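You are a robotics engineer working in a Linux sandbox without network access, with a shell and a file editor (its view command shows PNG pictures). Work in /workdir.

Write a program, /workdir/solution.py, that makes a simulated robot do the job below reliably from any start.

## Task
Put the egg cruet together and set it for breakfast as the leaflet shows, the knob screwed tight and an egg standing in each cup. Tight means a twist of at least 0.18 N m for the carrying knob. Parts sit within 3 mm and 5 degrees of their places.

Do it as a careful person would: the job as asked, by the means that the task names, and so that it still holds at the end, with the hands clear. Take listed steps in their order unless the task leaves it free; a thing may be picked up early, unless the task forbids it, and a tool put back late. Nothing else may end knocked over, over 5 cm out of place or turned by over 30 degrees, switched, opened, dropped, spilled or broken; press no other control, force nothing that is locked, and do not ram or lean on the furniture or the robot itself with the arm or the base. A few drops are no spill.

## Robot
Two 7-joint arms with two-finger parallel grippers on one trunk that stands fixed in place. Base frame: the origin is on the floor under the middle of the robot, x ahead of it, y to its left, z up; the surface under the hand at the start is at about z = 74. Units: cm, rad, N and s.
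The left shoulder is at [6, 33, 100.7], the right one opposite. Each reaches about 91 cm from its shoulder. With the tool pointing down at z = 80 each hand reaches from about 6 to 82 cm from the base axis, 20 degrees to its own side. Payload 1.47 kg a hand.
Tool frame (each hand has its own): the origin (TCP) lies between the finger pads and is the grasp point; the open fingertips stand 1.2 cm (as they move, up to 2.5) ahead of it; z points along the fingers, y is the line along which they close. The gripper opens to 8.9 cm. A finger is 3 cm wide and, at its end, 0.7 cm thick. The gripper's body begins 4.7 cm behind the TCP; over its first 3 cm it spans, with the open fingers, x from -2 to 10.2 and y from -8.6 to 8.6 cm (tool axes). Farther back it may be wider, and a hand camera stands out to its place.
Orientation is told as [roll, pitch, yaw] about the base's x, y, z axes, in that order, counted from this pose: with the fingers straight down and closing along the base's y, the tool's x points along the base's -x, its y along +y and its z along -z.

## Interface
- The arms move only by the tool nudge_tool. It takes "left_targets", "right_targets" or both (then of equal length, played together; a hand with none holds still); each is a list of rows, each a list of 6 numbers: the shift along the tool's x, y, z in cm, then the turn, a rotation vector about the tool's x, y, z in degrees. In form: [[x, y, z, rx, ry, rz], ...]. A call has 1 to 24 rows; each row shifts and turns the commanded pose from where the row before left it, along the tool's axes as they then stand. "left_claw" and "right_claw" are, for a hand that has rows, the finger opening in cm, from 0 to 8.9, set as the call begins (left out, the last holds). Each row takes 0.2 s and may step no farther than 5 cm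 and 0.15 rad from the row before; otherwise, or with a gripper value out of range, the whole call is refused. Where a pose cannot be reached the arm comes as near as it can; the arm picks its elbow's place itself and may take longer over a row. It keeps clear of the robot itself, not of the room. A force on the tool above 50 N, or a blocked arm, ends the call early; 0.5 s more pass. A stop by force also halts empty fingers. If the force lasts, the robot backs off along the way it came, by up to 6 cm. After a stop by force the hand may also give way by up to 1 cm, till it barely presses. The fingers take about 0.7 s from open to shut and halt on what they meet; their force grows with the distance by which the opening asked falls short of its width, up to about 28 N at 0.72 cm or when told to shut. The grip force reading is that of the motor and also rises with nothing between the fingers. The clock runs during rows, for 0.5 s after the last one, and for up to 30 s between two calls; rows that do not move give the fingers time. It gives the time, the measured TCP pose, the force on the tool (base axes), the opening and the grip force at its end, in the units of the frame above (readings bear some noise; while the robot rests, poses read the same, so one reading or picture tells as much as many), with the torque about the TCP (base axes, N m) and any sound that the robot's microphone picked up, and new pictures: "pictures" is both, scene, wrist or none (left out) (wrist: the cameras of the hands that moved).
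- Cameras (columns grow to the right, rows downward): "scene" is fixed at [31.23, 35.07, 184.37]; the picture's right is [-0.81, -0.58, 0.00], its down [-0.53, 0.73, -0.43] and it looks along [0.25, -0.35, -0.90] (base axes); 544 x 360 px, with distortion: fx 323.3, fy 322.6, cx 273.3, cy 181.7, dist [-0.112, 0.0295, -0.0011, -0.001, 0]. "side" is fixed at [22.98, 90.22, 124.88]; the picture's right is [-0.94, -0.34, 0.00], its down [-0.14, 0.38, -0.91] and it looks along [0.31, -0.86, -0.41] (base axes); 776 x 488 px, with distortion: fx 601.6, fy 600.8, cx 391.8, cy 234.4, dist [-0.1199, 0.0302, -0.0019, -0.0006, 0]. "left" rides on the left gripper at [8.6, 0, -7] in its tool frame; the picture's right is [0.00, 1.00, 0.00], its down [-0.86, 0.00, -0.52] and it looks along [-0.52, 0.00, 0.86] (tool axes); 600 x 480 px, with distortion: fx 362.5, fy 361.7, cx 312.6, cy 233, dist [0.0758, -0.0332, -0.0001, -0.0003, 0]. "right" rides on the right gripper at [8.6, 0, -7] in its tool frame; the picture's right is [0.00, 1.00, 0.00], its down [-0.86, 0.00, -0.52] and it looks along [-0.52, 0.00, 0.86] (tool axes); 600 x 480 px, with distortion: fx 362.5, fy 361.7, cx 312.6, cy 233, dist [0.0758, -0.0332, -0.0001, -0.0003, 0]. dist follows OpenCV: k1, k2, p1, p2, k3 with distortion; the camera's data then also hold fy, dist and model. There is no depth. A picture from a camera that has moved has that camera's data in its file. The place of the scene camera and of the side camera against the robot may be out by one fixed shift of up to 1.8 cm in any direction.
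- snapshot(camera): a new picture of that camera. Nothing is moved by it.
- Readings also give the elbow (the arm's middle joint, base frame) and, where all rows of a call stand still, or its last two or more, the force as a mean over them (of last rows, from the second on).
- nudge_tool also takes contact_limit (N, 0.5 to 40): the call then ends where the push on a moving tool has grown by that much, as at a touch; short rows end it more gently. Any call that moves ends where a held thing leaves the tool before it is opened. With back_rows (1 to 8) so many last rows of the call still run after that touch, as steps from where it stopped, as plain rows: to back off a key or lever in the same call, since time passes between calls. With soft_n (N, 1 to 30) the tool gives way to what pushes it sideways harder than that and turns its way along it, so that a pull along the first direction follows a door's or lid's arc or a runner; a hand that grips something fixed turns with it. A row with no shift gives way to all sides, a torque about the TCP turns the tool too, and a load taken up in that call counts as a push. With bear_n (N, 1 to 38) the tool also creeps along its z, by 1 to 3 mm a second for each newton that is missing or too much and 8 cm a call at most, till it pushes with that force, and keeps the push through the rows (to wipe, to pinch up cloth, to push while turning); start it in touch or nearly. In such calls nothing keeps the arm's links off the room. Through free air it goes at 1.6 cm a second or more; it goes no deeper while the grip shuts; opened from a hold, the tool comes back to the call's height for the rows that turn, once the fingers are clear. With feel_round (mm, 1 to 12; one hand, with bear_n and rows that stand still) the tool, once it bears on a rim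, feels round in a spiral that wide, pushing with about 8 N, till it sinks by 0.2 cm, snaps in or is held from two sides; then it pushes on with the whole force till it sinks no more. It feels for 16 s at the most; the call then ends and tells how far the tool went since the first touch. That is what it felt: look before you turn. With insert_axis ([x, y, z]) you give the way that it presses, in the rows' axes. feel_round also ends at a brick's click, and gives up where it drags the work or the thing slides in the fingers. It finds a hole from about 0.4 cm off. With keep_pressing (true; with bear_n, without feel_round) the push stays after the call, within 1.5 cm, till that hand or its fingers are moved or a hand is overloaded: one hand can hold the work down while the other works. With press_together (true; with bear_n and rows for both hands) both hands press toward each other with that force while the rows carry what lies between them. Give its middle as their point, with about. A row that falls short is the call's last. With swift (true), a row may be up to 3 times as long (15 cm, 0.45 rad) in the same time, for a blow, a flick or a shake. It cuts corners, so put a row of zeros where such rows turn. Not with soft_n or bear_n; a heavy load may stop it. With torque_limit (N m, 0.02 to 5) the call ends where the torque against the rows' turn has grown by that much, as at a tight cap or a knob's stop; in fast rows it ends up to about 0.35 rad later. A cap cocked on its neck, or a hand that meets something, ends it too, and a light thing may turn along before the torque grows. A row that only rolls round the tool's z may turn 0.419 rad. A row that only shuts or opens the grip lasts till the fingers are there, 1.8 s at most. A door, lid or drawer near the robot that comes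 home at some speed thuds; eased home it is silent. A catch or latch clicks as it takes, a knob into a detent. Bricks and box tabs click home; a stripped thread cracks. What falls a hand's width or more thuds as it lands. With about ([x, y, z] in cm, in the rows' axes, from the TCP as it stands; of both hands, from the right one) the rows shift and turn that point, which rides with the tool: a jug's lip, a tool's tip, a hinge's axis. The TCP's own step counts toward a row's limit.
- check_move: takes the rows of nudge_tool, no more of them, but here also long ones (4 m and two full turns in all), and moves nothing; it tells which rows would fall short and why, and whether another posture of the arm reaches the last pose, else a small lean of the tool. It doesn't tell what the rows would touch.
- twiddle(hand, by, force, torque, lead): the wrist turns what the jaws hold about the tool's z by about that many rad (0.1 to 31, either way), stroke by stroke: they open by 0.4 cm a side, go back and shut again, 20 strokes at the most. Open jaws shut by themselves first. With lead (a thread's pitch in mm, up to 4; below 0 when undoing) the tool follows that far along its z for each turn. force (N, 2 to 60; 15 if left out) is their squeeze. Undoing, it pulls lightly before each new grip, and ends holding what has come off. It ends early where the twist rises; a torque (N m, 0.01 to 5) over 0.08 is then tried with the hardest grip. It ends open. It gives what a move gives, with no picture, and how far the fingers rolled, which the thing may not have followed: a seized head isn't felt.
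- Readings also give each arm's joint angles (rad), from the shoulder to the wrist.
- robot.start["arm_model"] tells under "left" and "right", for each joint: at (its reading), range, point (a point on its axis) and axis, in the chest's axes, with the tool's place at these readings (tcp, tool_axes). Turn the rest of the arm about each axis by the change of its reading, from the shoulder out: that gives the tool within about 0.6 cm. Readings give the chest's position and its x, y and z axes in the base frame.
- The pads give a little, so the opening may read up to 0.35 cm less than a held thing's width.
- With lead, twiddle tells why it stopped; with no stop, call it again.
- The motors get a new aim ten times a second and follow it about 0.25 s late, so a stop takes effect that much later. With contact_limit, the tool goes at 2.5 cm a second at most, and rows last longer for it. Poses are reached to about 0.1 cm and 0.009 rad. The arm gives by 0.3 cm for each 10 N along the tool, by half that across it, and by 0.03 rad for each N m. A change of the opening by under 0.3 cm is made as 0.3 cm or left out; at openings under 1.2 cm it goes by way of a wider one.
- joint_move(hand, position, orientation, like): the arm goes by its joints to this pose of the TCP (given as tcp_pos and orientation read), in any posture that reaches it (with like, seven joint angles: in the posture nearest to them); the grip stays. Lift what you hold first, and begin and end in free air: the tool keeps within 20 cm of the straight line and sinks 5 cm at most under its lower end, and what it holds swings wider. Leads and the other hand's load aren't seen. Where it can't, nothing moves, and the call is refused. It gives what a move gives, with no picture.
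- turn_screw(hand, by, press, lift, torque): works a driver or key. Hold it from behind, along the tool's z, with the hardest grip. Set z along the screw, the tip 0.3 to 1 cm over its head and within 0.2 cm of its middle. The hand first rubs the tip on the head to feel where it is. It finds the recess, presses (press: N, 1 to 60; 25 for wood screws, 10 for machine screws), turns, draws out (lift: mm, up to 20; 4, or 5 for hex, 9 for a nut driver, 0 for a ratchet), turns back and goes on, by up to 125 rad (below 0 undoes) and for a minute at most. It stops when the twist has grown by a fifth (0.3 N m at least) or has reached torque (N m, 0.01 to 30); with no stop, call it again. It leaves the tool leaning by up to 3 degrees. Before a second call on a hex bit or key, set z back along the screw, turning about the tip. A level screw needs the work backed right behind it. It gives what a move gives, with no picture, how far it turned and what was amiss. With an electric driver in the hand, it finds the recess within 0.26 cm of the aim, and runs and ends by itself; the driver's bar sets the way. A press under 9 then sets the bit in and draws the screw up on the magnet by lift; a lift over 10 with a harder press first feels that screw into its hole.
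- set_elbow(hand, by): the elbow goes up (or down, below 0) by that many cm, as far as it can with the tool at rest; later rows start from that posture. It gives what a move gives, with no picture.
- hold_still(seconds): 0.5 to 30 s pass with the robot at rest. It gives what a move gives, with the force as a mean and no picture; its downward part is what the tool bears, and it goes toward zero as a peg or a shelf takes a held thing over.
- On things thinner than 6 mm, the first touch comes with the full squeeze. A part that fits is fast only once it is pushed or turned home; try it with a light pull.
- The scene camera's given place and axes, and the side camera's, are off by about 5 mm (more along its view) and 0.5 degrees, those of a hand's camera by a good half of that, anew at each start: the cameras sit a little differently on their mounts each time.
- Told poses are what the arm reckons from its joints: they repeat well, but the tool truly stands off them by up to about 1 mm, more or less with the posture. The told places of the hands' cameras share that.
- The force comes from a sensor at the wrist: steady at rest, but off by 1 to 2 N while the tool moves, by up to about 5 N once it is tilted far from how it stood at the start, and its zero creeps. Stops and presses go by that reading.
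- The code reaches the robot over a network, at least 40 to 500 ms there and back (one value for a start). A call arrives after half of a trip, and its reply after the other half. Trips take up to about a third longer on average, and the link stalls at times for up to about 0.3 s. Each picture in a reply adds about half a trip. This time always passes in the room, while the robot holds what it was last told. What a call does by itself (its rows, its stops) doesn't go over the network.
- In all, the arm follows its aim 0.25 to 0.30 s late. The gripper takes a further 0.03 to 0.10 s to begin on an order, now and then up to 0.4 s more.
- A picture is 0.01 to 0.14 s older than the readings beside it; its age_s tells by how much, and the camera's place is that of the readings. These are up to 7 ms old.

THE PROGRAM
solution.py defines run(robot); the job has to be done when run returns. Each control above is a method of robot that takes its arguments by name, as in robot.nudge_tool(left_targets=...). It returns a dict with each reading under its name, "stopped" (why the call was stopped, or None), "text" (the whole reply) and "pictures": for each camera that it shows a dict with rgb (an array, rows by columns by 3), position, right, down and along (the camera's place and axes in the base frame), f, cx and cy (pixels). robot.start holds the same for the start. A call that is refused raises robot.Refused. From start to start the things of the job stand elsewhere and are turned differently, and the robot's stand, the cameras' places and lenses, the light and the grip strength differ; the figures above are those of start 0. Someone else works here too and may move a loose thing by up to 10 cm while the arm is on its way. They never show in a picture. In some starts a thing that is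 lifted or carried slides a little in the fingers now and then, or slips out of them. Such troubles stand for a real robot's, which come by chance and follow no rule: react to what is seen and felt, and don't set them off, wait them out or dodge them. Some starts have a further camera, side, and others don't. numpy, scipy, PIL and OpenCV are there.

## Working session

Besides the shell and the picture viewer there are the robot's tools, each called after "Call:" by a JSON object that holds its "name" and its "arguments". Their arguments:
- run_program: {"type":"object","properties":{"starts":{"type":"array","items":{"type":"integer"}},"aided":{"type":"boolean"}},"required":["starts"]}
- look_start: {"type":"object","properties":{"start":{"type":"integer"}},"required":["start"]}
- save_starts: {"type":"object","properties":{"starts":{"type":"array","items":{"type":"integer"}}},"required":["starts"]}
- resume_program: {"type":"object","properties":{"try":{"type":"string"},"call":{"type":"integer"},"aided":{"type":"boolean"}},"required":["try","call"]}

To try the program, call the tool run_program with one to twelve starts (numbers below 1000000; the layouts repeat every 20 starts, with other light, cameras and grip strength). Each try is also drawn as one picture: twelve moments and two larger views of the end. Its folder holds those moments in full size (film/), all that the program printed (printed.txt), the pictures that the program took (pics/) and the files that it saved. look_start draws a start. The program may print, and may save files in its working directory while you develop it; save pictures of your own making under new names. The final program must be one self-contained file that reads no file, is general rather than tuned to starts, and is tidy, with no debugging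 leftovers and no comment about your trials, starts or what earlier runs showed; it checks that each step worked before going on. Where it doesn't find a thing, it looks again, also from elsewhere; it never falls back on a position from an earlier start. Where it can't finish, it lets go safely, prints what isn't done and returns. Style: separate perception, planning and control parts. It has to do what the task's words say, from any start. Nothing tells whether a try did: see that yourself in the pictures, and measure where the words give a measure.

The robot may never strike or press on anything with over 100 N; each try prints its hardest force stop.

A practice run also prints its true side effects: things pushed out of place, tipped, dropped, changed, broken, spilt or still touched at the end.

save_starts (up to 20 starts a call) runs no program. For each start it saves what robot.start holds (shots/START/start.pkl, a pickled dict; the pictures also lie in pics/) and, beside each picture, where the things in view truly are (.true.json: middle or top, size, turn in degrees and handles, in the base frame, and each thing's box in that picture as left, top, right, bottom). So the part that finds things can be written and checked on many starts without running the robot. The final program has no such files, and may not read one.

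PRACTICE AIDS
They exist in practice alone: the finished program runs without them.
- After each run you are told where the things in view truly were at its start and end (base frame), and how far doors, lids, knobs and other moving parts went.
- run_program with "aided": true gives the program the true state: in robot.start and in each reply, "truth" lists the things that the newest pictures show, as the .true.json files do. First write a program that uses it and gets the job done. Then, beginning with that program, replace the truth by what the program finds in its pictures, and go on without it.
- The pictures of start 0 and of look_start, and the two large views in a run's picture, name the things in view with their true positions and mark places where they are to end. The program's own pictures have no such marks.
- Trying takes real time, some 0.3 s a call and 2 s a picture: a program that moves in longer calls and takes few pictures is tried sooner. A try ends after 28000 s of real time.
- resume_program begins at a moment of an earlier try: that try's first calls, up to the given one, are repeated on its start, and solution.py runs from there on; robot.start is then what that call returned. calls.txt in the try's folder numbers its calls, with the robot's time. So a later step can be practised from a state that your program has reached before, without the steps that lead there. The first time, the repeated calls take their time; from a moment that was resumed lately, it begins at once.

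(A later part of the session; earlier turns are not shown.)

```bash
cd /workdir; cat src/34_scene.py src/36_held.py
```

```text
@dataclass(eq=False)
class Part:
    """A loose thing, with the views that last showed it, how well it fits them and, for a pot, how light it is."""
    model: Model
    pose: np.ndarray
    views: list = field(default_factory=list)
    quality: float = 0.0
    tones: list = field(default_factory=list)

    def update(self, found, views, blockers):
        self.pose, self.views, self.quality = self.model.levelled(found.pose), views, found.quality
        if self.model is POT:
            self.tones += tones(self.pose, views, blockers)
        return self

    @property
    def centre(self):
        return self.model.centre(self.pose)


STOCK = {BAR: 1, SPOON: 4, EGG: 4, CUP: 4, COLUMN: 1, POT: 2, KNOB: 1}
SURE, LIKELY, DOUBTFUL = 0.5, 0.38, 0.25


class Scene:
    """What is known of the table and of everything on it."""

    def __init__(self, views):
        self.trays, self.holders, self.parts, self.filled = [], [], [], {}
        self.furniture = NOTHING
        self.set_base(shift(61, 4, 74 + BASE_THICKNESS))
        self.base_seen = self.find_base(views)

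    def find_base(self, views):
        """Look for the base before the robot; tells whether it was found."""
        guesses = self.base @ turn(Z, span(8, 4))
        fits = [fit(BASE, pose, [view], spread=LEVEL) for view in views for _, pose in
                best_matches(BASE, guesses, lattice(span(16, 0.3), span(20, 0.3)), [view], 1)]
        best = max(fits, key=lambda f: f.quality, default=Fit(self.base))
        if best.quality > SURE:
            self.set_base(best.pose)
        return best.quality > SURE

    def set_base(self, pose):
        """The base stands near the table's middle."""
        self.base = pose
        self.table = shift(*pose[:3, 3]) @ shift(x=2, z=-BASE_THICKNESS)
        self.places = [step.at(pose) for step in LEAFLET_STEPS]

    def track_base(self, views):
        """The base isn't fixed: where the views show it well, take it to be there, with all that is on it."""
        blockers = self.obstacles()
        guesses = best_matches(BASE, self.base @ turn(Z, span(12, 1)), lattice(span(1.2, 0.1), span(1.2, 0.1)), views, 2, 0.3)
        found = max((fit(BASE, pose, views, blockers, SQUARE) for pose in [self.base] + [pose for _, pose in guesses]),
                    key=lambda f: f.outline)
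        dbg('base', (found.pose - self.base)[:2, 3], np.degrees(rotation_between(self.base, found.pose))[2], 'q %.2f %.2f' % (found.outline, found.sight))  #DBG
        if found.outline > 0.7 and found.sight > 0.35:
            yaw = np.degrees(rotation_between(self.base, found.pose)[2])
            pose = shift(*(found.pose - self.base)[:2, 3]) @ self.base @ turn(Z, yaw)
            for thing in self.places + list(self.filled.values()):
                thing.pose = pose @ inverse(self.base) @ thing.pose
            self.base = pose

    def drift(self, target, views, blockers=NOTHING):
        """The small shift of a place that the views tell from the thing that it is in."""
        host = next((host for host in self.filled if host.name == target.on), Place(BASE, self.base))
        part = self.filled.get(host, host)
        found = fit(host.model, part.pose, views, self.obstacles(part) + blockers, NUDGED, reaches=(5, 3, 2))
        dbg('drift', host.model.name, host.model.centre(found.pose) - host.model.centre(host.pose), 'q %.2f %.2f' % (found.outline, found.sight))  #DBG
        pose = found.pose if found.outline > SURE and found.sight > 0.1 else part.pose
        return host.model.aligned(pose, host.pose) @ inverse(host.pose)

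    @property
    def level(self):
        return self.table[2, 3]

    @property
    def wall(self):
        """The y of the wall at the table's right edge."""
        return place(self.table, -60 * Y)[1]

    def flats(self):
        """The tops that things rest on."""
        return sum((TRAY.solids.at(tray) for tray in self.trays), TABLE.solids.at(self.table) + BASE_SLAB.at(self.base))

    def obstacles(self, *without):
        return sum((part.model.solids.at(part.pose) for part in self.parts if part not in without),
                   self.furniture + WALLS.at(self.table) + POST.at(self.base))

    def blockers(self, part):
        """What may hide a part; the base hides what is in its seats, and a cup the lower half of its egg."""
        seat = part and part.model is EGG and self.seat_of(EGG, part.pose)
        below_rim = cylinder(3.6, (0, seat.depth + 0.15)).at(seat.pose) if seat and seat.name else NOTHING
        return self.obstacles(part) + BASE_SLAB.at(self.base) + below_rim

    def ground(self, points):
        """The height of the flat top under each point."""
        flats = self.flats()
        over = flats.distances(points * [1, 1, 0] + (self.level + 0.4) * Z) < 0
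        return np.where(over, flats.poses[:, 2, 3:] + flats.halves[:, 2:], self.level).max(0)

    def seat_of(self, model, pose):
        """The leaflet's place or the holder that a part at this pose is in, or nearly, if there is one."""
        for seat in self.places + self.holders:
            way = model.centre(pose) - model.centre(seat.pose)
            if seat.model is model and np.hypot(*way[:2]) < 1.2 and -1 < way[2] < seat.depth + 1:
                return seat
        return None

    def vacant(self, holder, newcomer):
        middle = holder.model.centre(holder.pose)
        return all(np.hypot(*(part.centre - middle)[:2]) > 4.3 for part in self.parts if part is not newcomer)

    # ---- the things that stay where they are ----

    def find_fixture(self, model, poses, shifts, views, spread=LEVEL):
        fits = [fit(model, pose, views, spread=spread) for _, pose in best_matches(model, poses, shifts, views, 3)]
        return max(fits, key=lambda f: f.quality, default=Fit(poses[0]))

    def find_table(self, views):
        found = self.find_fixture(TABLE, self.table[None], lattice((0,), span(5, 0.2)), views,
                                  (0.1, 1, 0.02, 1e-3, 1e-3, 1e-3))
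        dbg('table', self.table[:3, 3], found.pose[:3, 3], found.outline, found.paint)  #DBG
        if found.outline > SURE:
            self.table = found.pose

    def find_fixtures(self, views):
        """The trays beside the base, and the leaflet and the tea box behind it."""
        x, y = self.base[:2, 3]
        for side in (1, -1):
            tray = self.find_fixture(TRAY, shift(x + 2, y + 28 * side, self.level) @ turn(Z, span(10, 2)),
                                     lattice(span(7, 0.4), span(7, 0.4)), views)
            if tray.quality > DOUBTFUL:
                self.trays.append(tray.pose)
                if side < 0:
                    self.furniture += TRAY_FITTINGS.at(tray.pose)
                    self.holders = [holder.at(tray.pose) for holder in TRAY_HOLDERS]
        leaflet = self.find_fixture(LEAFLET, shift(x + 19, y, self.level + 0.1) @ turn(Z, span(10, 1.5)) @ LEAFLET_LEAN,
                                    lattice(span(6, 0.3), span(10, 0.4)), views)
        tea_box = self.find_fixture(TEA_BOX, shift(x + 28, y + 41, self.level) @ turn(Z, span(35, 5)),
                                    lattice(span(5, 0.4), span(10, 0.4)), views)
        dbg('teabox', (inverse(self.base) @ tea_box.pose)[:2, 3], np.degrees(np.arcsin(tea_box.pose[1, 0])), tea_box.outline, tea_box.paint)  #DBG
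        self.furniture += LEAFLET.solids.at(leaflet.pose) + TEA_BOX.solids.at(tea_box.pose).grown(0.5)

    # ---- the parts ----

    def nearest_views(self, views, point, count=3):
        """The views that have the point best in sight, the best one last."""
        seeing = [view for view in views if view.sees(point + lattice(span(2, 2), span(2, 2))).any()]
        return sorted(seeing, key=lambda view: view.pixel_size(point) * (2 - view.sees(point[None])[0]))[:count][::-1]

    def settle(self, model, pose, views, blockers, reaches=(8, 6, 4, 3, 2)):
        """Fit a part; a thing with a flat foot that is nearly upright on a top or in its seat stands squarely there."""
        found = fit(model, pose, views, blockers, reaches=reaches)
        if model.reversible and found.pose[2, 2] < 0:
            found.pose = found.pose @ model.twins[-1]
        centre, seat = model.centre(found.pose), self.seat_of(model, found.pose)
        floors = [self.ground(centre[None])[0]] + ([seat.pose[2, 3]] if seat else [])
        upright = swing(found.pose[:3, 2], Z)[:3, :3] @ found.pose[:3, :3]
        squares = [fit(model, frame(upright, (*centre[:2], floor)), views, blockers, SQUARE, reaches=(6, 4, 3, 2))
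                   for floor in floors if model.stands and angle(found.pose[:3, 2], Z) < 7
                   and abs(centre[2] - model.height / 2 - floor) < 0.7]
        square = max(squares, key=lambda f: f.quality, default=Fit(pose))
        return square if squares and square.quality > found.quality - 0.07 else found

    def plausible(self, model, pose):
        """Whether a part at this pose is low enough to be supported and is not inside anything."""
        centre, surface = model.centre(pose), place(pose, model.hull[::23])
        if self.seat_of(model, pose):
            return all(np.linalg.norm(part.centre - centre) > 1.5 for part in self.parts if part.model is model)
        inside = self.obstacles().distances(centre + 0.6 * (surface - centre)).min(0) < -0.1
        return -0.7 < (surface[:, 2] - self.ground(surface)).min() < 8 and inside.mean() < 0.3

    def locate(self, part, views):
        """Fit a part anew near where it was; tells whether the views show it there."""
        model, blockers, seat = part.model, self.blockers(part), self.seat_of(part.model, part.pose)
        guesses = [part.pose] + [part.pose @ shift(z=model.height) @ turn(Y, 180)] * (model in (EGG, POT))
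        guesses += [seat.pose] if seat else []
        swivels = shift(*part.centre) @ turn(Z, span(20, 10)) @ shift(*-part.centre) @ part.pose
        guesses += [pose for _, pose in best_matches(model, swivels, lattice(span(2, 0.2), span(2, 0.2), span(0.5, 0.5)),
                                                     views, 2, apart=0.5)]
        found = max((self.settle(model, guess, views, blockers) for guess in guesses), key=lambda f: f.quality)
        dbg('locate', model.name, show(model, found.pose), 'q %.2f %.2f %.1f' % (found.outline, found.paint, found.sight), err(model, found.pose))  #DBG
        if found.quality > LIKELY:
            part.update(found, views, blockers)
        return found.quality > LIKELY

    def confirm(self, part, views, limits=(0.35, 8, 40)):
        """Whether the views show a part just where it is taken to be."""
        near = self.nearest_views(views, part.centre, 4)
        found = fit(part.model, part.pose, near, self.blockers(part), reaches=(4, 3, 2)) if near else Fit(part.pose)
        dbg('confirm', part.model.name, '%.2f' % found.quality, part.model.deviation(found.pose, part.pose))  #DBG
        return found.quality > LIKELY and (part.model.deviation(found.pose, part.pose) < limits).all()

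    def search(self, model, views, tilts):
        """Sightings of a model on the flat tops, in holders and in the leaflet's places."""
        poses = model.resting(tilts, 7.5 if model in (BAR, SPOON) else 15)
        paints = np.unique(np.concatenate(model.spots)[:, 6]).astype(int)
        tile, blockers, candidates = lattice(span(3.6, 0.4), span(3.6, 0.4)), self.blockers(None), []
        for corner in lattice(span(38, 7.6), span(53, 7.6)):
            shifts = (self.table[:3, 3] + corner + tile) * [1, 1, 0]
            shifts[:, 2] = self.ground(shifts)
            shifts = shifts[blockers.distances(shifts + 2.2 * Z).min(0) > -0.3]
            near = self.nearest_views(views, shifts.mean(0) + 2 * Z) if len(shifts) else []
            if any(view.hints(shifts + 1.5 * Z, paints) for view in near):
                candidates += best_matches(model, poses, shifts, near, 3)
        candidates.sort(key=lambda c: -c[0])
        guesses = [pose for score, pose in candidates if score > 0.45 * candidates[0][0]]
        on_base = [BASE_SLAB.at(self.base).distances(model.centre(pose))[0, 0] < 3.2 for pose in guesses]
        guesses = [pose for pose, on in zip(guesses, on_base) if on][:4] \
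            + [pose for pose, on in zip(guesses, on_base) if not on][:36]
        for seat in self.holders + self.places:
            if seat.model is model:
                near = self.nearest_views(views, model.centre(seat.pose))
                guesses += [pose for score, pose in best_matches(model, seat.pose[None], tile / 4.5, near, 1) if score > 0.15]
        sightings = []
        for pose in guesses:
            near = self.nearest_views(views, model.centre(pose), 4)
            found = self.settle(model, pose, near, blockers) if near else Fit(pose)
            if found.quality > DOUBTFUL and self.plausible(model, found.pose):
                sightings.append(Part(model, pose).update(found, near, blockers))
        return sightings

    def missing(self, model):
        return STOCK[model] - sum(part.model is model for part in self.parts)

    def adopt(self, sightings, least):
        for part in sorted(sightings, key=lambda part: -part.quality):
            if self.missing(part.model) and part.quality > least and self.plausible(part.model, part.pose):
                self.parts.append(part)
                dbg('found', part.model.name, show(part.model, part.pose), 'q %.2f' % part.quality, err(part.model, part.pose))  #DBG

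    def find_parts(self, views):
        """Take up the missing parts that show clearly; gives the doubtful sightings of the rest, the best first."""
        sightings = []
        for tilts in (None, (30, 60, 120, 150)):
            for model in filter(self.missing, STOCK):
                sightings += self.search(model, views, tilts or model.rests)
                self.adopt(sightings, SURE)
        return sorted((part for part in sightings if self.missing(part.model)), key=lambda part: -part.quality)


FIRM = (1e-3, 1e-3, 1e-3, 1e-4, 1e-4, 1e-4)
GRIPPED = (0.2, 0.05, 0.2, 0.04, 0.1, 0.04)
ASKEW = (0.3, 0.1, 0.3, 0.2, 0.2, 0.2)


@dataclass
class Hold:
    """A part in a hand: its pose in the tool's frame, the opening, and how the hand's camera last made it out.

    The camera's fit has errors of its own, but they stay the same, so a change in it tells a slide.
    """
    part: Part
    pose: np.ndarray
    width: float
    seen: Fit = None

    def size_up(self, view, tool, blockers):
        """Find where the closing fingers have pushed the part; a spoon is too thin to tell, and stays where it was."""
        model = self.part.model
        found = fit(model, tool @ self.pose, [view], blockers, FIRM if model is SPOON else SLIDING, reaches=(14, 8, 5, 3, 2))
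        dbg('held', self.width, (inverse(tool) @ found.pose - self.pose)[:3, 3], 'q %.2f %.2f %.1f' % (found.outline, found.paint, found.sight), err(model, found.pose))  #DBG
        self.pose = model.aligned(inverse(tool) @ found.pose, self.pose)
        self.follow(view, tool, blockers)

    def size_up_askew(self, view, tool, blockers):
        """Find how far a part that was taken askew has turned to lie flat on the pads."""
        model, pads = self.part.model, shift(z=fingertip(self.width) - 0.5)
        across, along = self.pose[:3, 0], self.pose[:3, 2]
        flat = swing(across, np.sign(across[1]) * Y) if model is BAR else swing(along, along * [1, 0, 1])
        turns = frame(Rotation.from_rotvec(np.outer((0, 0.33, 0.67, 1), rotation_between(np.eye(4), flat))).as_matrix())
        found = max((fit(model, guess, [view], blockers, ASKEW, tool[:3, :3], reaches=(14, 8, 5, 3, 2))
                     for guess in tool @ pads @ turns @ inverse(pads) @ self.pose), key=lambda f: f.outline)
        dbg('askew', self.width, model.deviation(inverse(tool) @ found.pose, self.pose), 'q %.2f %.2f %.1f' % (found.outline, found.paint, found.sight), show(model, found.pose), err(model, found.pose))  #DBG
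        self.pose = model.aligned(inverse(tool) @ found.pose, self.pose)
        self.follow(view, tool, blockers)

    def follow(self, view, tool, blockers):
        """Take a new view into account; tells whether the part could be made out in it."""
        model = self.part.model

        def sight(guess, spread=GRIPPED):
            found = fit(model, guess, [view], blockers, spread, tool[:3, :3], reaches=(8, 5, 3, 2))
            found.pose = model.aligned(inverse(tool) @ found.pose, self.pose)
            return found

        if self.seen is None:
            self.seen = sight(tool @ self.pose)
            return True
        pads = shift(z=fingertip(self.width) - 1)
        swung = tool @ pads @ turn(Y, span(40, 5)) @ inverse(pads) @ self.seen.pose
        shifts = lattice(span(1.5, 0.15), (0,), span(1.5, 0.15)) @ tool[:3, :3].T
        guesses = [tool @ self.seen.pose] + [pose for _, pose in best_matches(model, swung, shifts, [view], 3, 0.3)]
        fits, still = [sight(guess) for guess in guesses], sight(guesses[0], FIRM)
        found = max(fits, key=lambda f: f.outline - model.deviation(f.pose, self.seen.pose) @ (0.08, 0, 0.004))
        slide = found.pose @ inverse(self.seen.pose)
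        ends = place(self.pose, [0 * Z, model.height * Z])  #DBG
        dbg('follow', model.name, (place(slide, ends) - ends).ravel(), np.degrees(rotation_between(self.seen.pose, found.pose)), 'q %.2f %.2f still %.2f was %.2f' % (found.outline, found.sight, still.outline, self.seen.outline), 'SLID' * int(still.outline < 0.75 * found.outline))  #DBG
        if found.outline < 0.5 * self.seen.outline:
            return False
        if still.outline < 0.75 * found.outline:
            self.pose, self.seen = slide @ self.pose, found
        return True
```

```bash
cd /workdir; cat src/40_kinematics.py src/42_routes.py src/44_grips.py
```

```text
# ======================================================================================
# Planning
# ======================================================================================

FINGERS_DOWN = turn(Y, 180)


def tool_pose(position, heading, tilt):
    """A pose with the hand's camera toward the heading; a tilt above zero raises the camera's side."""
    return frame(origin=position) @ turn(Z, np.add(heading, 180)) @ turn(Y, tilt) @ FINGERS_DOWN


def wrapped(angles):
    return (angles + np.pi) % (2 * np.pi) - np.pi


class Kinematics:
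    """Where an arm's links stand for given joint angles, and joint angles for given tool poses."""

    def __init__(self, start, hand):
        model = start["arm_model"][hand]
        chest = frame(np.transpose(start["chest axes"]), start["chest position"])
        self.side, self.other = 1 if hand == "left" else -1, None
        self.limits = np.array(model["range"]) + [0.08, -0.08]
        self.limits[3] = 0.45, 2.9
        self.set_axes(place(chest, model["point"]), unit(model["axis"]) @ chest[:3, :3].T)
        to_zero = self.links(-np.array([model["at"]]))[0]
        self.set_axes(np.einsum("jab,jb->ja", to_zero[:, :3, :3], self.points) + to_zero[:, :3, 3],
                      np.einsum("jab,jb->ja", to_zero[:, :3, :3], self.axes))
        tool_axes = Rotation.from_matrix(np.transpose(model["tool_axes"])).as_matrix()
        self.tool_at_zero = to_zero[6] @ chest @ frame(tool_axes, model["tcp"])
        self.shoulder = np.array([*self.points[0, :2], self.points[1, 2]])
        self.sphere_links = ARM_SPHERES[:, 0].astype(int)
        self.sphere_centres = self.shoulder + ARM_SPHERES[:, 1:4] * [1, self.side, 1]

    def set_axes(self, points, axes):
        self.points, self.axes = points, axes
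        twists = np.zeros((7, 4, 4))
        twists[:, :3, :3], twists[:, :3, 3] = np.cross(np.eye(3), axes[:, None]), np.cross(points, axes)
        self.twists, self.twists_squared = twists, twists @ twists

    def links(self, joints):
        turns = np.eye(4) + np.sin(joints)[..., None, None] * self.twists \
            + (1 - np.cos(joints))[..., None, None] * self.twists_squared
        for k in range(1, 7):
            turns[:, k] = turns[:, k - 1] @ turns[:, k]
        return turns

    def tool(self, joints):
        return self.links(joints)[:, 6] @ self.tool_at_zero

    def spheres(self, links):
        links = links[:, self.sphere_links]
        return (links[..., :3, :3] @ self.sphere_centres[..., None])[..., 0] + links[..., :3, 3]

    def stretch(self, tools):
        """The share of the arm's length that these tool poses take at the least."""
        axis = tools[..., :3, 2]
        way = tools[..., :3, 3] - WRIST_BEHIND * axis - self.shoulder
        along = (way * axis).sum(-1)
        return np.hypot(along, np.linalg.norm(way - along[..., None] * axis, axis=-1) - WRIST_ASIDE) / ARM_LENGTH

    def first_guess(self, tools):
        way = tools[:, :3, 3] - WRIST_BEHIND * tools[:, :3, 2] - self.shoulder
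        bearing = np.arctan2(way[:, 1], way[:, 0])
        joints = np.tile([0, 0.3, 0, 1.6, 0, 1.0, 0], (len(tools), 1))
        joints[:, 0] = bearing * self.axes[0, 2]
        axes = np.swapaxes(self.tool(joints)[:, :3, :3], 1, 2) @ tools[:, :3, :3]
        roll = np.arctan2(axes[:, 1, 0] - axes[:, 0, 1], axes[:, 0, 0] + axes[:, 1, 1])
        joints[:, 6] = roll * (self.axes[6] @ self.tool_at_zero[:3, 2])
        return joints

    def solve(self, tools, seeds=None, wall=None):
        """Joint angles for the tool poses and which of them are reached.

        From seeds the joints move as little as they can, as they do in a nudge. Otherwise the arm
        takes an easy posture that keeps off the wall, which stands at that y.
        """
        joints = self.first_guess(tools) if seeds is None else np.array(np.broadcast_to(seeds, (len(tools), 7)))
        ease = np.array([0, 0, 1e-3, 0, 1e-4, 0, 0]) * (seeds is None)
        for _ in range(24 if seeds is None else 10):
            links = self.links(joints)
            axes = (links[..., :3, :3] @ self.axes[..., None])[..., 0]
            points = (links[..., :3, :3] @ self.points[..., None])[..., 0] + links[..., :3, 3]
            now = links[:, 6] @ self.tool_at_zero
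            error = np.hstack([(tools - now)[:, :3, 3] / 25, np.cross(now[:, :3, :3], tools[:, :3, :3], axis=1).sum(2) / 2])
            jacobian = np.concatenate([np.cross(axes, now[:, None, :3, 3] - points) / 25, axes], 2)
            normal = jacobian @ np.swapaxes(jacobian, 1, 2) + np.diag(ease + 5e-4)
            pull = (jacobian @ error[..., None])[..., 0] - ease * joints
            if wall is not None:
                centres = self.spheres(links)
                short = np.maximum(wall + 4 + ARM_SPHERES[:, 4] - centres[..., 1], 0)
                levers = np.cross(axes[:, :, None], centres[:, None] - points[:, :, None])[..., 1] \
                    * (np.arange(7)[:, None] <= self.sphere_links) * (short[:, None] > 0)
                normal += 5e-5 * levers @ np.swapaxes(levers, 1, 2)
                pull += 5e-5 * (levers @ short[..., None])[..., 0]
            step = np.linalg.solve(normal, pull[..., None])[..., 0]
            joints += step * np.minimum(1, 0.45 / (np.abs(step).max(1, keepdims=True) + 1e-9))
            joints[:, :6] = np.clip(joints[:, :6], *self.limits[:6].T)
        if seeds is None:
            joints[:, 6] = wrapped(joints[:, 6])
            return self.solve(tools, joints)
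        facing = (now[:, :3, :3] * tools[:, :3, :3]).sum((1, 2)) > 2.9
        return joints, (np.abs(error).max(1) < 0.002) & facing & (np.abs(joints[:, 6]) < self.limits[6, 1] - 0.1)

    def awkwardness(self, joints):
        """A cost for postures near full stretch, near the wrist's dead point or far twisted."""
        elbow, (twist, bend, spin) = joints[:, 3], np.abs(joints[:, 4:].T)
        return 2 * ramp(-elbow, -1.15, -0.85) + 12 * ramp(-elbow, -0.85, -0.55) + ramp(elbow, 2.5, 2.85) \
            + ramp(-bend, -0.35, 0) + 0.3 * twist + 0.1 * spin + ramp(spin, 2.4, 2.9)


@dataclass
class Load:
    """What a hand carries on its way: its opening, and spheres round the held part in the tool's frame."""
    width: float
    centres: np.ndarray = field(default_factory=lambda: np.zeros((0, 3)))

    def spheres(self, tools):
        centres = np.concatenate([hand_centres(self.width), self.centres])
        return place(tools, centres), np.concatenate([HAND_RADII, np.full(len(self.centres), 0.2)])


def arm_solids(body, joints):
    """The room that an arm takes."""
    links = body.links(joints[None])
    centres = np.concatenate([body.spheres(links)[0], place(body.tool(joints[None])[0], np.outer((-1, -8, -16), Z))])
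    radii = np.concatenate([ARM_SPHERES[:, 4], (7, 11, 6)])
    return Solids(frame(origin=centres), np.outer(radii, (1, 1, 1)), radii)


def rest_pose(body, scene):
    return tool_pose((40, body.side * 33 + 3, scene.level + 28), 0, 0)


def resting_arm(body, scene):
    """The room that an arm takes while it waits for the other."""
    return arm_solids(body, body.solve(rest_pose(body, scene)[None], wall=scene.wall)[0][0])


def between(start, end, step):
    count = max(1, int(np.ceil(np.abs(end - start).max() / step)))
    return np.linspace(start, end, count + 1)[1:]


class Route:
    """The search for a way between two postures. Near its ends it may be as close to things as they are."""

    def __init__(self, body, start, goal, load, solids):
        self.body, self.load, self.solids = body, load, solids
        self.ends = np.array([start, goal])
        self.tools, self.end_gaps = body.tool(self.ends), self.gaps(self.ends)

    def gaps(self, postures):
        """For each posture, the clearance of the hand with its load and of the arm."""
        links = self.body.links(postures)
        return np.array([self.solids.clearance(*self.load.spheres(links[:, 6] @ self.body.tool_at_zero)),
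                         self.solids.clearance(self.body.spheres(links), ARM_SPHERES[:, 4])])

    def free(self, postures):
        away = np.linalg.norm(self.body.tool(postures)[:, None, :3, 3] - self.tools[:, :3, 3], axis=2)
        needed = (self.end_gaps[:, None] - 0.15 + 0.12 * np.maximum(away - 2, 0)).min(2)
        return (self.gaps(postures) >= np.minimum(needed, [[1.8], [2.0]])).all(0)

    def clear(self, first, second):
        return all(self.free(between(first, second, step)).all() for step in (0.15, 0.02))

    def exits(self, end, height, count=3):
        """The nearest postures that can be got to from an end and have the tool at that height."""
        joints, tool = self.ends[end], self.tools[end]
        leans = turn(unit(np.cross(Z, self.body.shoulder - tool[:3, 3])), (0, 12, 25)) @ frame(tool[:3, :3])
        spots = lattice(span(8, 4), span(8, 4)) + (*tool[:2, 3], height)
        postures, reached = self.body.solve(products(frame(origin=spots), leans), joints)
        costs = np.repeat(np.linalg.norm(spots - tool[:3, 3], axis=1), len(leans)) + 8 * np.abs(postures - joints).max(1)
        ranked = [postures[k] for k in costs.argsort() if reached[k]]
        return list(islice((posture for posture in ranked if self.clear(joints, posture)), count))

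    def options(self, level, wall):
        """Strings of postures to go by, the lowest and shortest first."""
        yield []
        exits = [[]], [[]]
        for rise in (0.5, 4, 8, 13, 19):
            exits = [[[]] + [[posture] for posture in self.exits(end, self.tools[:, 2, 3].max() + rise)] for end in (0, 1)]
            yield from sorted((first + last for first in exits[0] for last in exits[1] if first or last), key=len)
        hubs = tool_pose([(x, self.body.side * y, level + 32) for x, y in ((42, 22), (42, 8), (50, 22))], 0, 0)
        for hub in self.body.solve(hubs, wall=wall)[0]:
            yield from (first + [np.append(hub[:6], spin)] + last
                        for spin in self.ends[:, 6] for first in exits[0] for last in exits[1])

    def find(self, level, wall):
        """The postures to pass through after the start, or None."""
        for option in self.options(level, wall):
            legs = list(zip([self.ends[0]] + option, option + [self.ends[1]]))
            if all(self.clear(*leg) for leg in sorted(legs, key=lambda leg: -np.abs(leg[1] - leg[0]).max())):
                return np.concatenate([between(*leg, 1.2) for leg in legs])
        return None


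@dataclass
class Grip:
    """A way to hold a thing: the tool's pose in the thing's frame. An exact grip will do for the final placing.

    Fingers that come at the thing askew need some extra width.
    """
    tool: np.ndarray
    width: float
    cost: float
    exact: bool
    extra: float = 0.0


def pad_spots(width, spots):
    """The tool's poses, with their costs, that bring spots of the pads (x, inset from the tip) to the origin."""
    return [(FINGERS_DOWN @ shift(x=-x, z=inset - fingertip(width)), cost) for x, inset, cost in spots]


def pitch_range(limit):
    return np.append(span(limit, 15), (-7.5, 7.5))


def crosswise(height, width, spots, steepest=45, spin=0, cost=0.0, pitches=pitch_range(135)):
    """Grips that close square to the thing's z, at that height; those pitched up to steepest are exact."""
    return [Grip(shift(z=height) @ turn(Z, spin) @ turn(Y, pitch) @ spot, width, cost + extra + 0.5 * (0 < pitch <= 60),
                 abs(pitch) <= steepest)
            for pitch in pitches for spot, extra in pad_spots(width, spots)]


def endwise(model, inset):
    """Grips on the two ends, which serve only to fetch a lying thing."""
    return [Grip(shift(z=model.height / 2) @ turn(X, side) @ spot, model.height, extra, False)
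            for side in (-90, 90) for spot, extra in pad_spots(model.height, [(0, inset, 1.5), (0, 0.3, 2.5)])]


DEEP, SHALLOW, CORNERS = [(0, 1.5, 0)], [(0, 0.7, 0.4)], [(-0.7, 0.6, 0.9), (0.7, 0.6, 0.9)]
TIPS = [(0, 0, 0), (-1.35, 0.05, 0.6), (1.35, 0.05, 0.6)]
GRIPS = {
    COLUMN: crosswise(4.6, 2.4, DEEP + SHALLOW + CORNERS, 30) + endwise(COLUMN, 0.7),
    BAR: crosswise(0.5, 2.6, [(0, 0.25, 0)], spin=90, pitches=(0,))
    + crosswise(0.5, 2.6, [(-1.0, 0.15, 1.5), (1.0, 0.15, 1.5)], spin=90, pitches=span(30, 10))
    + [Grip(shift(y=y, z=0.5) @ turn(Z, 90) @ spot, 2.6, cost, False)
       for y in (-4.5, 4.5) for spot, cost in pad_spots(2.6, [(0, 0.25, 1)])],
    KNOB: crosswise(4.45, 2.8, [(0, 1.0, 0)], 0) + crosswise(4.45, 2.8, [(0, 0.5, 0.5)] + CORNERS, -1) + endwise(KNOB, 0.6),
    CUP: crosswise(4.25, 4.9, DEEP + SHALLOW + CORNERS) + crosswise(0.4, 3.4, SHALLOW, -1, cost=1.5)
    + endwise(CUP, 1.2),
    EGG: crosswise(2.62, 4.2, TIPS) + crosswise(2.9, 4.15, TIPS, cost=1.5, pitches=pitch_range(45))
    + crosswise(2.6, 4.25, [(0, 1.0, 0)] + CORNERS, -1) + endwise(EGG, 1.0),
    POT: crosswise(3.7, 2.9, DEEP + SHALLOW + CORNERS) + endwise(POT, 0.7),
    SPOON: crosswise(10.2, 0.7, [(0, 1.3, 0), (-0.5, 1.3, 0.2), (0.5, 1.3, 0.2)], 30, 90, pitches=span(45, 7.5))
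    + crosswise(6.3, 0.7, [(0, 0.12, 2), (-1.1, 0.12, 2.5), (1.1, 0.12, 2.5)], -1),
}
# Where fingers can pinch a thing anyhow: a frame whose z runs along that stretch, the stretch's ends, and its width.
SHANKS = {COLUMN: (np.eye(4), 0.4, 4.5, 2.4), KNOB: (np.eye(4), 3.9, 5.0, 2.8), CUP: (np.eye(4), 3.8, 4.3, 4.8),
          EGG: (np.eye(4), 2.3, 2.9, 4.25), POT: (np.eye(4), 0.8, 4.4, 2.9), SPOON: (np.eye(4), 4.0, 8.0, 0.7),
          BAR: (shift(z=0.5) @ turn(X, -90) @ turn(Z, 90), -5.6, 5.6, 2.6)}


def rough_grips(model, samples):
    """Tool poses in the thing's frame, extra widths and costs for rows of numbers.

    They tell the place along the shank, the roll round it, the skew against it, the pitch and the spot on the pads.
    """
    axis, first, last, width = SHANKS[model]
    along, roll, skew, pitch, x, inset = samples.T
    tools = axis @ shift(z=along) @ turn(Z, roll) @ turn(X, skew) @ turn(Y, pitch) @ FINGERS_DOWN \
        @ shift(x=-x, z=inset - fingertip(width))
    extras = 3.0 * np.abs(np.tan(np.radians(skew))) + width * (1 / np.cos(np.radians(skew)) - 1)
    costs = (skew / 15) ** 2 + 0.5 * x ** 2 + ramp(-inset, -0.7, -0.1) + ((2 * along - first - last) / (last - first)) ** 2
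    if model is BAR:
        sine, cosine = np.abs([np.sin(np.radians(roll)), np.cos(np.radians(roll))])
        extras += 2.6 * cosine + sine - 2.6
        costs += 4 * sine ** 2 + 30 * np.maximum(1.3 * sine - 0.5 * cosine + 0.25 - inset, 0) + 50 * (sine > 0.7)
    return tools, extras, costs
```

```bash
cd /workdir; cat src/46_transfers.py src/50_control.py src/52_arms.py
```

```text
BACK_OFF, LEAST_PLAY, TRANSFER_COST = 6.0, 0.7, 5.0
RANDOM = np.random.default_rng(0)


@dataclass
class Reach:
    """How a hand stands at a place: the tool's pose, the arm's joints, and the way from there out into free air."""
    cost: float
    tool: np.ndarray
    joints: np.ndarray
    way: np.ndarray


@dataclass
class Transfer:
    """One move of a part by one hand; with no target, the part is only to be brought out into the open."""
    body: Kinematics
    grip: Grip
    source: Place
    pick: Reach
    target: Place = None
    put: Reach = None

    @property
    def cost(self):
        return TRANSFER_COST + self.grip.cost + self.pick.cost + (self.put.cost if self.put else 0)


def tightness(gaps, floor):
    """A cost for a hand's gaps to other things and to the tops."""
    return 4 * ramp(-gaps, -1.2, -0.1) ** 2 + ramp(-floor, -0.35, -0.08)


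class Planner:
    """Finds a string of transfers, with stops in between to change grip or hand, that brings a part to a goal."""

    def __init__(self, scene, bodies, part, ignored=(), grips=None):
        self.scene, self.bodies, self.part, self.model = scene, bodies, part, part.model
        cups = [cup for cup in scene.parts if part.model is EGG and cup.model is CUP and scene.seat_of(CUP, cup.pose)]
        self.flats = sum((CUP.solids.at(cup.pose) for cup in cups), scene.flats())
        self.obstacles = scene.obstacles(part, *cups, *ignored)
        self.grips = grips or GRIPS[part.model]
        self.known = {}

    def hand_gaps(self, tools, widths, ways, rise, least=0.1):
        """The hand's least gap to other things on its way in and out, and its gap to the tops."""
        spheres = place(tools, hand_centres(widths))
        floor = self.flats.clearance(spheres, HAND_RADII)
        gaps = np.where(floor > least - 0.02, 1.5, least)
        for back, up in ((0, 0), (0.25, 0), (0.6, 0), (1, 0), (0, 1.5), (0, 3), (0, 0.7 * rise), (0, rise)):
            rows = gaps > least
            shifted = spheres[rows] + (up * Z + back * ways[rows])[:, None]
            gaps[rows] = np.minimum(gaps[rows], self.obstacles.clearance(shifted, HAND_RADII, 1.5))
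        return gaps, floor

    def arm_costs(self, body, tools, ways, rise):
        """Postures for the tool poses, with a cost that is infinite where the arm can't work there."""
        joints, fine = body.solve(tools, wall=self.scene.wall)
        costs, rival = body.awkwardness(joints), resting_arm(body.other, self.scene)
        solids = self.flats + self.obstacles + rival
        for ends in (tools, frame(origin=ways) @ tools, shift(z=rise) @ tools):
            postures, reached = body.solve(ends, joints)
            gaps = solids.clearance(body.spheres(body.links(postures)), ARM_SPHERES[:, 4])
            fine &= reached & (gaps > 1.0) & (np.abs(postures - joints).max(1) < 0.9)
            costs = np.maximum(costs, body.awkwardness(postures) + ramp(-gaps, -3, -1))
        fine &= rival.clearance(*Load(FULL_OPENING).spheres(shift(z=rise) @ tools)) > 2
        return joints, np.where(fine, costs, np.inf)

    def reaches(self, station):
        """The best reach at the station for each arm and grip that have one."""
        if station in self.known:
            return self.known[station]
        usable = [k for k, grip in enumerate(self.grips) if grip.exact or not station.name]
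        numbers = np.tile(usable, len(self.model.twins))
        tools = products(station.pose @ self.model.twins, [self.grips[k].tool for k in usable])
        tilts, slopes = angle(tools[:, :3, 2], -Z), np.abs(tools[:, 2, 1])
        keep = (tilts < 80) & (slopes < 0.62)
        numbers, tools, costs = numbers[keep], tools[keep], (0.6 * (tilts / 45) ** 2 + 3 * slopes)[keep]
        widths = np.array([self.grips[k].width + LEAST_PLAY for k in numbers])
        ways = -BACK_OFF * tools[:, :3, 2]
        gaps, floor = self.hand_gaps(tools, widths, ways, station.rise)
        costs += tightness(gaps, floor)
        best = self.known[station] = {}
        for body in self.bodies:
            rows = np.flatnonzero((gaps > 0.1) & (body.stretch(tools) < 1))
            joints, extras = self.arm_costs(body, tools[rows], ways[rows], station.rise) if len(rows) else ((), ())
            for row, posture, extra in zip(rows, joints, extras):
                key, cost = (body, numbers[row]), costs[row] + extra
                if cost < (best[key].cost if key in best else np.inf):
                    best[key] = Reach(cost, tools[row], posture, ways[row])
        return best

    def opening(self, grip, reach, station):
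        """The opening that leaves most room both to the part and to its neighbours."""
        plays = np.array([2.4, 1.8, 1.2, LEAST_PLAY])
        widths, tools = grip.width + grip.extra + plays, np.tile(reach.tool, (len(plays), 1, 1))
        gaps, _ = self.hand_gaps(tools, widths, np.tile(reach.way, (len(plays), 1)), station.rise)
        return widths[np.minimum(gaps, plays / 2).argmax()]

    def transfer(self, source, target):
        """The best single move between two stations, as a list that is empty if there is none."""
        picks = self.reaches(source)
        puts = self.reaches(target) if picks else {}
        options = [Transfer(key[0], self.grips[key[1]], source, picks[key], target, puts[key])
                   for key in picks if key in puts]
        return sorted(options, key=lambda option: option.cost)[:1]

    def rough_reaches(self, body, source, samples):
        """Costs and reaches for rough grips; the last number of each turns the way out from backward to upward.

        A hand that just fails to fit gets a high but finite cost, which tells a search where to go on.
        """
        tools, extras, costs = rough_grips(self.model, samples[:, :6])
        tools = source.pose @ tools
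        upward = unit(Z - tools[:, :3, 1] * tools[:, 2:3, 1])
        ways = BACK_OFF * unit(samples[:, 6:] * upward - (1 - samples[:, 6:]) * tools[:, :3, 2])
        rows = np.flatnonzero((angle(tools[:, :3, 2], -Z) < 65) & (body.stretch(tools) < 1) & (costs < 20))
        gaps, floor = self.hand_gaps(tools[rows], SHANKS[self.model][3] + extras[rows] + LEAST_PLAY, ways[rows],
                                     source.rise, -0.8)
        costs[rows] += tightness(gaps, floor) + 20 * (np.minimum(gaps, floor) < 0.1) - 20 * np.minimum([gaps, floor], 0).sum(0)
        rows = rows[costs[rows].argsort()[:400]]
        joints, extras_ = self.arm_costs(body, tools[rows], ways[rows], source.rise) if len(rows) else ((), ())
        return sorted(((Reach(costs[row] + extra, tools[row], posture, ways[row]), extras[row], samples[row])
                       for row, posture, extra in zip(rows, joints, extras_) if np.isfinite(extra)),
                      key=lambda option: option[0].cost)

    def fetch(self, source):
        """A move that gets a part out of a tight corner by a rough grip, as a list that is empty if there is none.

        The grip is found by a random search that closes in on the best ones.
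        """
        _, first, last, width = SHANKS[self.model]
        limits = np.array([(first, last), (-180, 180), (-25, 25), (-180, 180), (-1.2, 1.2), (0.1, 1.2), (0, 1)])
        steps, options = np.array([0.5, 8, 6, 8, 0.4, 0.2, 0.3]), []
        for body in self.bodies:
            best = self.rough_reaches(body, source, RANDOM.uniform(*limits.T, (20000, 7)))[:30]
            for scale in (1, 1, 0.6, 0.6, 0.3) if best else ():
                samples = np.repeat([sample for *_, sample in best], 30, 0)
                samples = np.clip(samples + scale * steps * RANDOM.normal(size=samples.shape), *limits.T)
                best = sorted(best + self.rough_reaches(body, source, samples), key=lambda option: option[0].cost)[:30]
            options += [Transfer(body, Grip(inverse(source.pose) @ reach.tool, width, 0.0, False, extra), source, reach)
                        for reach, extra, _ in best[:1] if reach.cost < 20]
        return sorted(options, key=lambda option: option.cost)[:1]

    def free_spots(self):
        """Level, roomy spots before the base: toward the left, in the middle and toward the right."""
        middle = self.scene.base[:3, 3]
        spots = middle + lattice(np.arange(-27, 9, 1.5), span(39, 1.5))
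        spots[:, 2] = self.scene.ground(spots)
        level = np.all([self.scene.ground(spots + 4.5 * way) == spots[:, 2] for way in turn(Z, span(180, 45))[:, :3, 0]], 0)
        spots = spots[level & (spots[:, 2] < middle[2] - 0.3)]
        room = np.minimum(self.obstacles.distances(spots + 1.5 * Z).min(0), 9)
        return [spots[(room - 0.15 * np.linalg.norm(spots - (middle[0] - 15, y, middle[2]), axis=1)).argmax()]
                for y in (middle[1] + 14, middle[1] / 2, middle[1] - 14)]

    def stops(self):
        """Stations where the part can wait: those where it stands, and those where it lies."""
        spots = [shift(*spot) for spot in self.free_spots()]
        standing = [holder for holder in self.scene.holders
                    if holder.model is self.model and self.scene.vacant(holder, self.part)]
        if self.model is SPOON:
            standing += [Place(SPOON, holder.pose @ turn(Z, 90), holder.depth) for holder in standing]
        if self.model.stands:
            standing = [Place(self.model, spot) for spot in spots]
        lying = self.model.resting(self.model.rests[1:2] if self.model.turned else self.model.rests[:1], 45)
        return standing, [Place(self.model, pose) for pose in products(spots, lying)]

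    def plan(self, source, goal):
        """The cheapest string of transfers that is found, or an empty one."""
        def total(string):
            return sum(step.cost for step in string) if string else np.inf

        best, (standing, lying) = self.transfer(source, goal), self.stops()
        for stops in ([[stop] for stop in standing], [[stop] for stop in lying],
                      [[first, second] for first in lying + standing for second in standing]):
            if stops and total(best) > (len(stops[0]) + 1) * (TRANSFER_COST + 2.5):
                for between_ in stops:
                    string = []
                    for leg in zip([source] + between_, between_ + [goal]):
                        string = (step := self.transfer(*leg)) and string + step
                        if not string:
                            break
                    best = min(best, string, key=total)
        strain = best[0].grip.cost + best[0].pick.cost if best else np.inf
        if strain > 6 and not source.name:
            best = [step for step in self.fetch(source) if step.pick.cost < strain - 3] or best
        return best


def viewpoints(scene, body, joints, part, count=2):
    """Tool poses and postures from which a hand's camera has a part well in sight, and what they cost together."""
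    leans = np.concatenate([np.eye(4)[None], products(turn(Z, np.arange(0, 360, 45)), turn(Y, (20, 40)))])
    spots = products(products(leans, FINGERS_DOWN @ turn(Z, np.arange(0, 360, 45))), shift(z=(-11, -15, -20)))
    tools, blockers = shift(*part.centre) @ spots, scene.obstacles(part)
    solids = scene.flats() + scene.obstacles() + resting_arm(body.other, scene)
    tools = tools[(body.stretch(tools) < 0.99) & (solids.clearance(*Load(FULL_OPENING).spheres(tools)) > 2.5)]
    if not len(tools):
        return [], np.inf
    postures, fine = body.solve(tools, wall=scene.wall)
    fine &= solids.clearance(body.spheres(body.links(postures)), ARM_SPHERES[:, 4]) > 2.5
    rays = place(tools, CAMERA[:3, 3]) - part.centre
    points = place(part.pose, part.model.hull[::len(part.model.hull) // 40])
    blockers = blockers[blockers.distances(part.centre)[:, 0] < 14]
    hidden = np.array([blockers.block(points, part.centre + ray).mean() for ray in rays])
    costs = np.where(fine, 0.7 * body.awkwardness(postures) + 4 * hidden + np.abs(angle(rays, Z) - 42) / 25
                     + 0.15 * (np.linalg.norm(rays, axis=1) - 20), np.inf)
    chosen, total = [], 0
    for _ in range(count):
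        ranks = costs + 0.1 * np.abs(postures - joints).sum(1)
        best = ranks.argmin()
        if np.isfinite(costs[best]):
            chosen.append((tools[best], postures[best]))
        total, joints = total + costs[best], postures[best]
        costs += 4 * (1 - np.sin(np.radians(angle(rays * [1, 1, 0], rays[best] * [1, 1, 0])))) \
            + 3 * ramp(-angle(rays, rays[best]), -50, -20)
    return chosen, total


# ======================================================================================
# Control
# ======================================================================================


class Trouble(Exception):
    """A step went wrong; looking again and starting it afresh may help."""


class Arm:
    """One arm with its hand and camera. Poses are in the frame that its camera's data are told in."""

    def __init__(self, robot, hand):
        self.robot, self.hand = robot, hand
        self.body = Kinematics(robot.start, hand)
        self.mount, self.offset, self.bias = np.eye(4), np.zeros(3), np.zeros(3)
        self.hold = None
        self.take(robot.start)

    def take(self, reply):
        readings = {key.removeprefix(self.hand + "_"): value for key, value in reply.items()}
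        axes = Rotation.from_euler("xyz", readings["orientation"]).as_matrix()
        self.pose = frame(axes, readings["tcp_pos"] + self.bias + self.offset) @ FINGERS_DOWN
        self.joints = np.array(readings["joint angles"])
        self.width = readings["gripper_width"]
        self.force, self.torque = np.array(readings["force"]), np.array(readings["ft_torque"])
        self.stopped = reply.get("stopped")
        return reply

    def call(self, control, **arguments):
        try:
            reply = self.take(getattr(self.robot, control)(**arguments))
        except self.robot.Refused as refusal:
            raise Trouble(f"{control} was refused: {refusal}") from refusal
        if self.hold and (self.width < self.hold.width / 2 or "left the tool" in (self.stopped or "")):
            dbg('SLIP', self.hold.width, self.width, self.pose[:3, 3])  #DBG
            part, self.hold = self.hold.part, None
            raise Trouble(f"the {part.model.name} slipped out of the fingers")
        return reply

    def nudge(self, rows, claw=None, **options):
        if claw is not None:
            options[self.hand + "_claw"] = float(np.clip(claw, 0, FULL_OPENING))
        return self.call("nudge_tool", **{self.hand + "_targets": np.asarray(rows, float).tolist()}, **options)

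    def rows(self, start, target, pace):
        way, rotation = (target - start)[:3, 3], start[:3, :3].T @ rotation_between(start, target)
        count = int(max(1, np.ceil(np.linalg.norm(way) / pace), np.ceil(np.linalg.norm(rotation) / 0.1)))
        axes = start[:3, :3] @ Rotation.from_rotvec(np.outer(np.arange(count) / count, rotation)).as_matrix()
        return np.hstack([way @ axes, np.tile(np.degrees(rotation), (count, 1))]) / count

    def glide(self, *legs, **options):
        """Move the tool straight along (target, cm per row) legs; tells whether it got there unstopped."""
        starts = [self.pose] + [target for target, _ in legs]
        rows = np.concatenate([self.rows(start, *leg) for start, leg in zip(starts, legs)])
        for first in range(0, len(rows), 24):
            self.nudge(rows[first:first + 24], **options)
            if self.stopped:
                return False
        return True

    def swing(self, joints, target=None):
        """Go by the joints to a posture; the target is the tool's exact pose there."""
        target = self.body.tool(joints[None])[0] if target is None else target
        orientation = Rotation.from_matrix((target @ FINGERS_DOWN)[:3, :3]).as_euler("xyz")
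        self.call("joint_move", hand=self.hand, position=(target[:3, 3] - self.bias - self.offset).tolist(),
                  orientation=orientation.tolist(), like=joints.tolist())
        if self.stopped:
            raise Trouble(f"the {self.hand} arm was stopped: {self.stopped}")

    def set_opening(self, width):
        self.nudge(np.zeros((1, 6)), width)

    def view_of(self, picture):
        view = View(picture, self.mount, self.offset)
        tool = view.told @ inverse(CAMERA)
        self.bias += (tool - self.pose)[:3, 3]
        self.pose = tool
        view.hand = finger_solids(self.width).at(tool)
        return view

    def look(self, opening=None):
        return self.view_of(self.nudge(np.zeros((1, 6)), opening, pictures="wrist")["pictures"][self.hand])

    @property
    def load(self):
        hold = self.hold
        return Load(self.width, place(hold.pose, hold.part.model.hull[::19])) if hold else Load(self.width)


class Arms:
    """Both arms, of which one is at work while the other keeps out of its way."""

    def __init__(self, left, right, scene):
        self.left, self.right, self.scene = left, right, scene
        left.body.other, right.body.other = right.body, left.body
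        self.busy = right

    def __iter__(self):
        return iter((self.left, self.right))

    def in_turn(self):
        """Both arms, the one at work first."""
        return sorted(self, key=lambda arm: arm is not self.busy)

    def travel(self, arm, target, joints=None):
        """Go through free air to a pose, in a posture like the given one."""
        scene, other = self.scene, self.right if arm is self.left else self.left
        if self.busy is other:
            self.park(other)
        self.busy = arm
        (joints,), (reached,) = arm.body.solve(target[None], joints, scene.wall if joints is None else None)
        if not reached:
            raise Trouble("a pose is out of reach")
        solids = scene.flats() + scene.obstacles(arm.hold and arm.hold.part) + arm_solids(other.body, other.joints)
        route = Route(arm.body, arm.joints, joints, arm.load, solids).find(scene.level, scene.wall)
        if route is None:
            dbg('no route', arm.hand, arm.joints, joints, target[:3, 3])  #DBG
            raise Trouble("there is no clear way")
        for posture in route[:-1]:
            arm.swing(posture)
        arm.swing(joints, target)

    def park(self, arm):
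        self.travel(arm, rest_pose(arm.body, self.scene))
        self.busy = None

    def draw_up(self, arm):
        """Lift an empty hand out from among the things, whose places may have changed."""
        rise = self.scene.level + 18 - arm.pose[2, 3]
        inward = unit((arm.body.shoulder - arm.pose[:3, 3]) * [1, 1, 0])
        options = frame(origin=rise * Z + np.outer((0, 1.5, 3, 5), inward)) @ arm.pose
        if rise > 0:
            arm.glide((options[arm.body.solve(options, arm.joints)[1].argmax()], 1.0), contact_limit=12)

    def tour(self, arm, stops):
        """Pictures from those of the stops, each a pose with its posture or None, that the arm can get to."""
        views = []
        for pose, joints in stops:
            try:
                self.travel(arm, pose, joints)
            except Trouble as trouble:
                dbg('tour', trouble)  #DBG
                if arm.stopped:
                    raise
                continue
            if arm.width < FULL_OPENING - 0.3:
                arm.set_opening(FULL_OPENING)
            views.append(arm.look())
        return views
```

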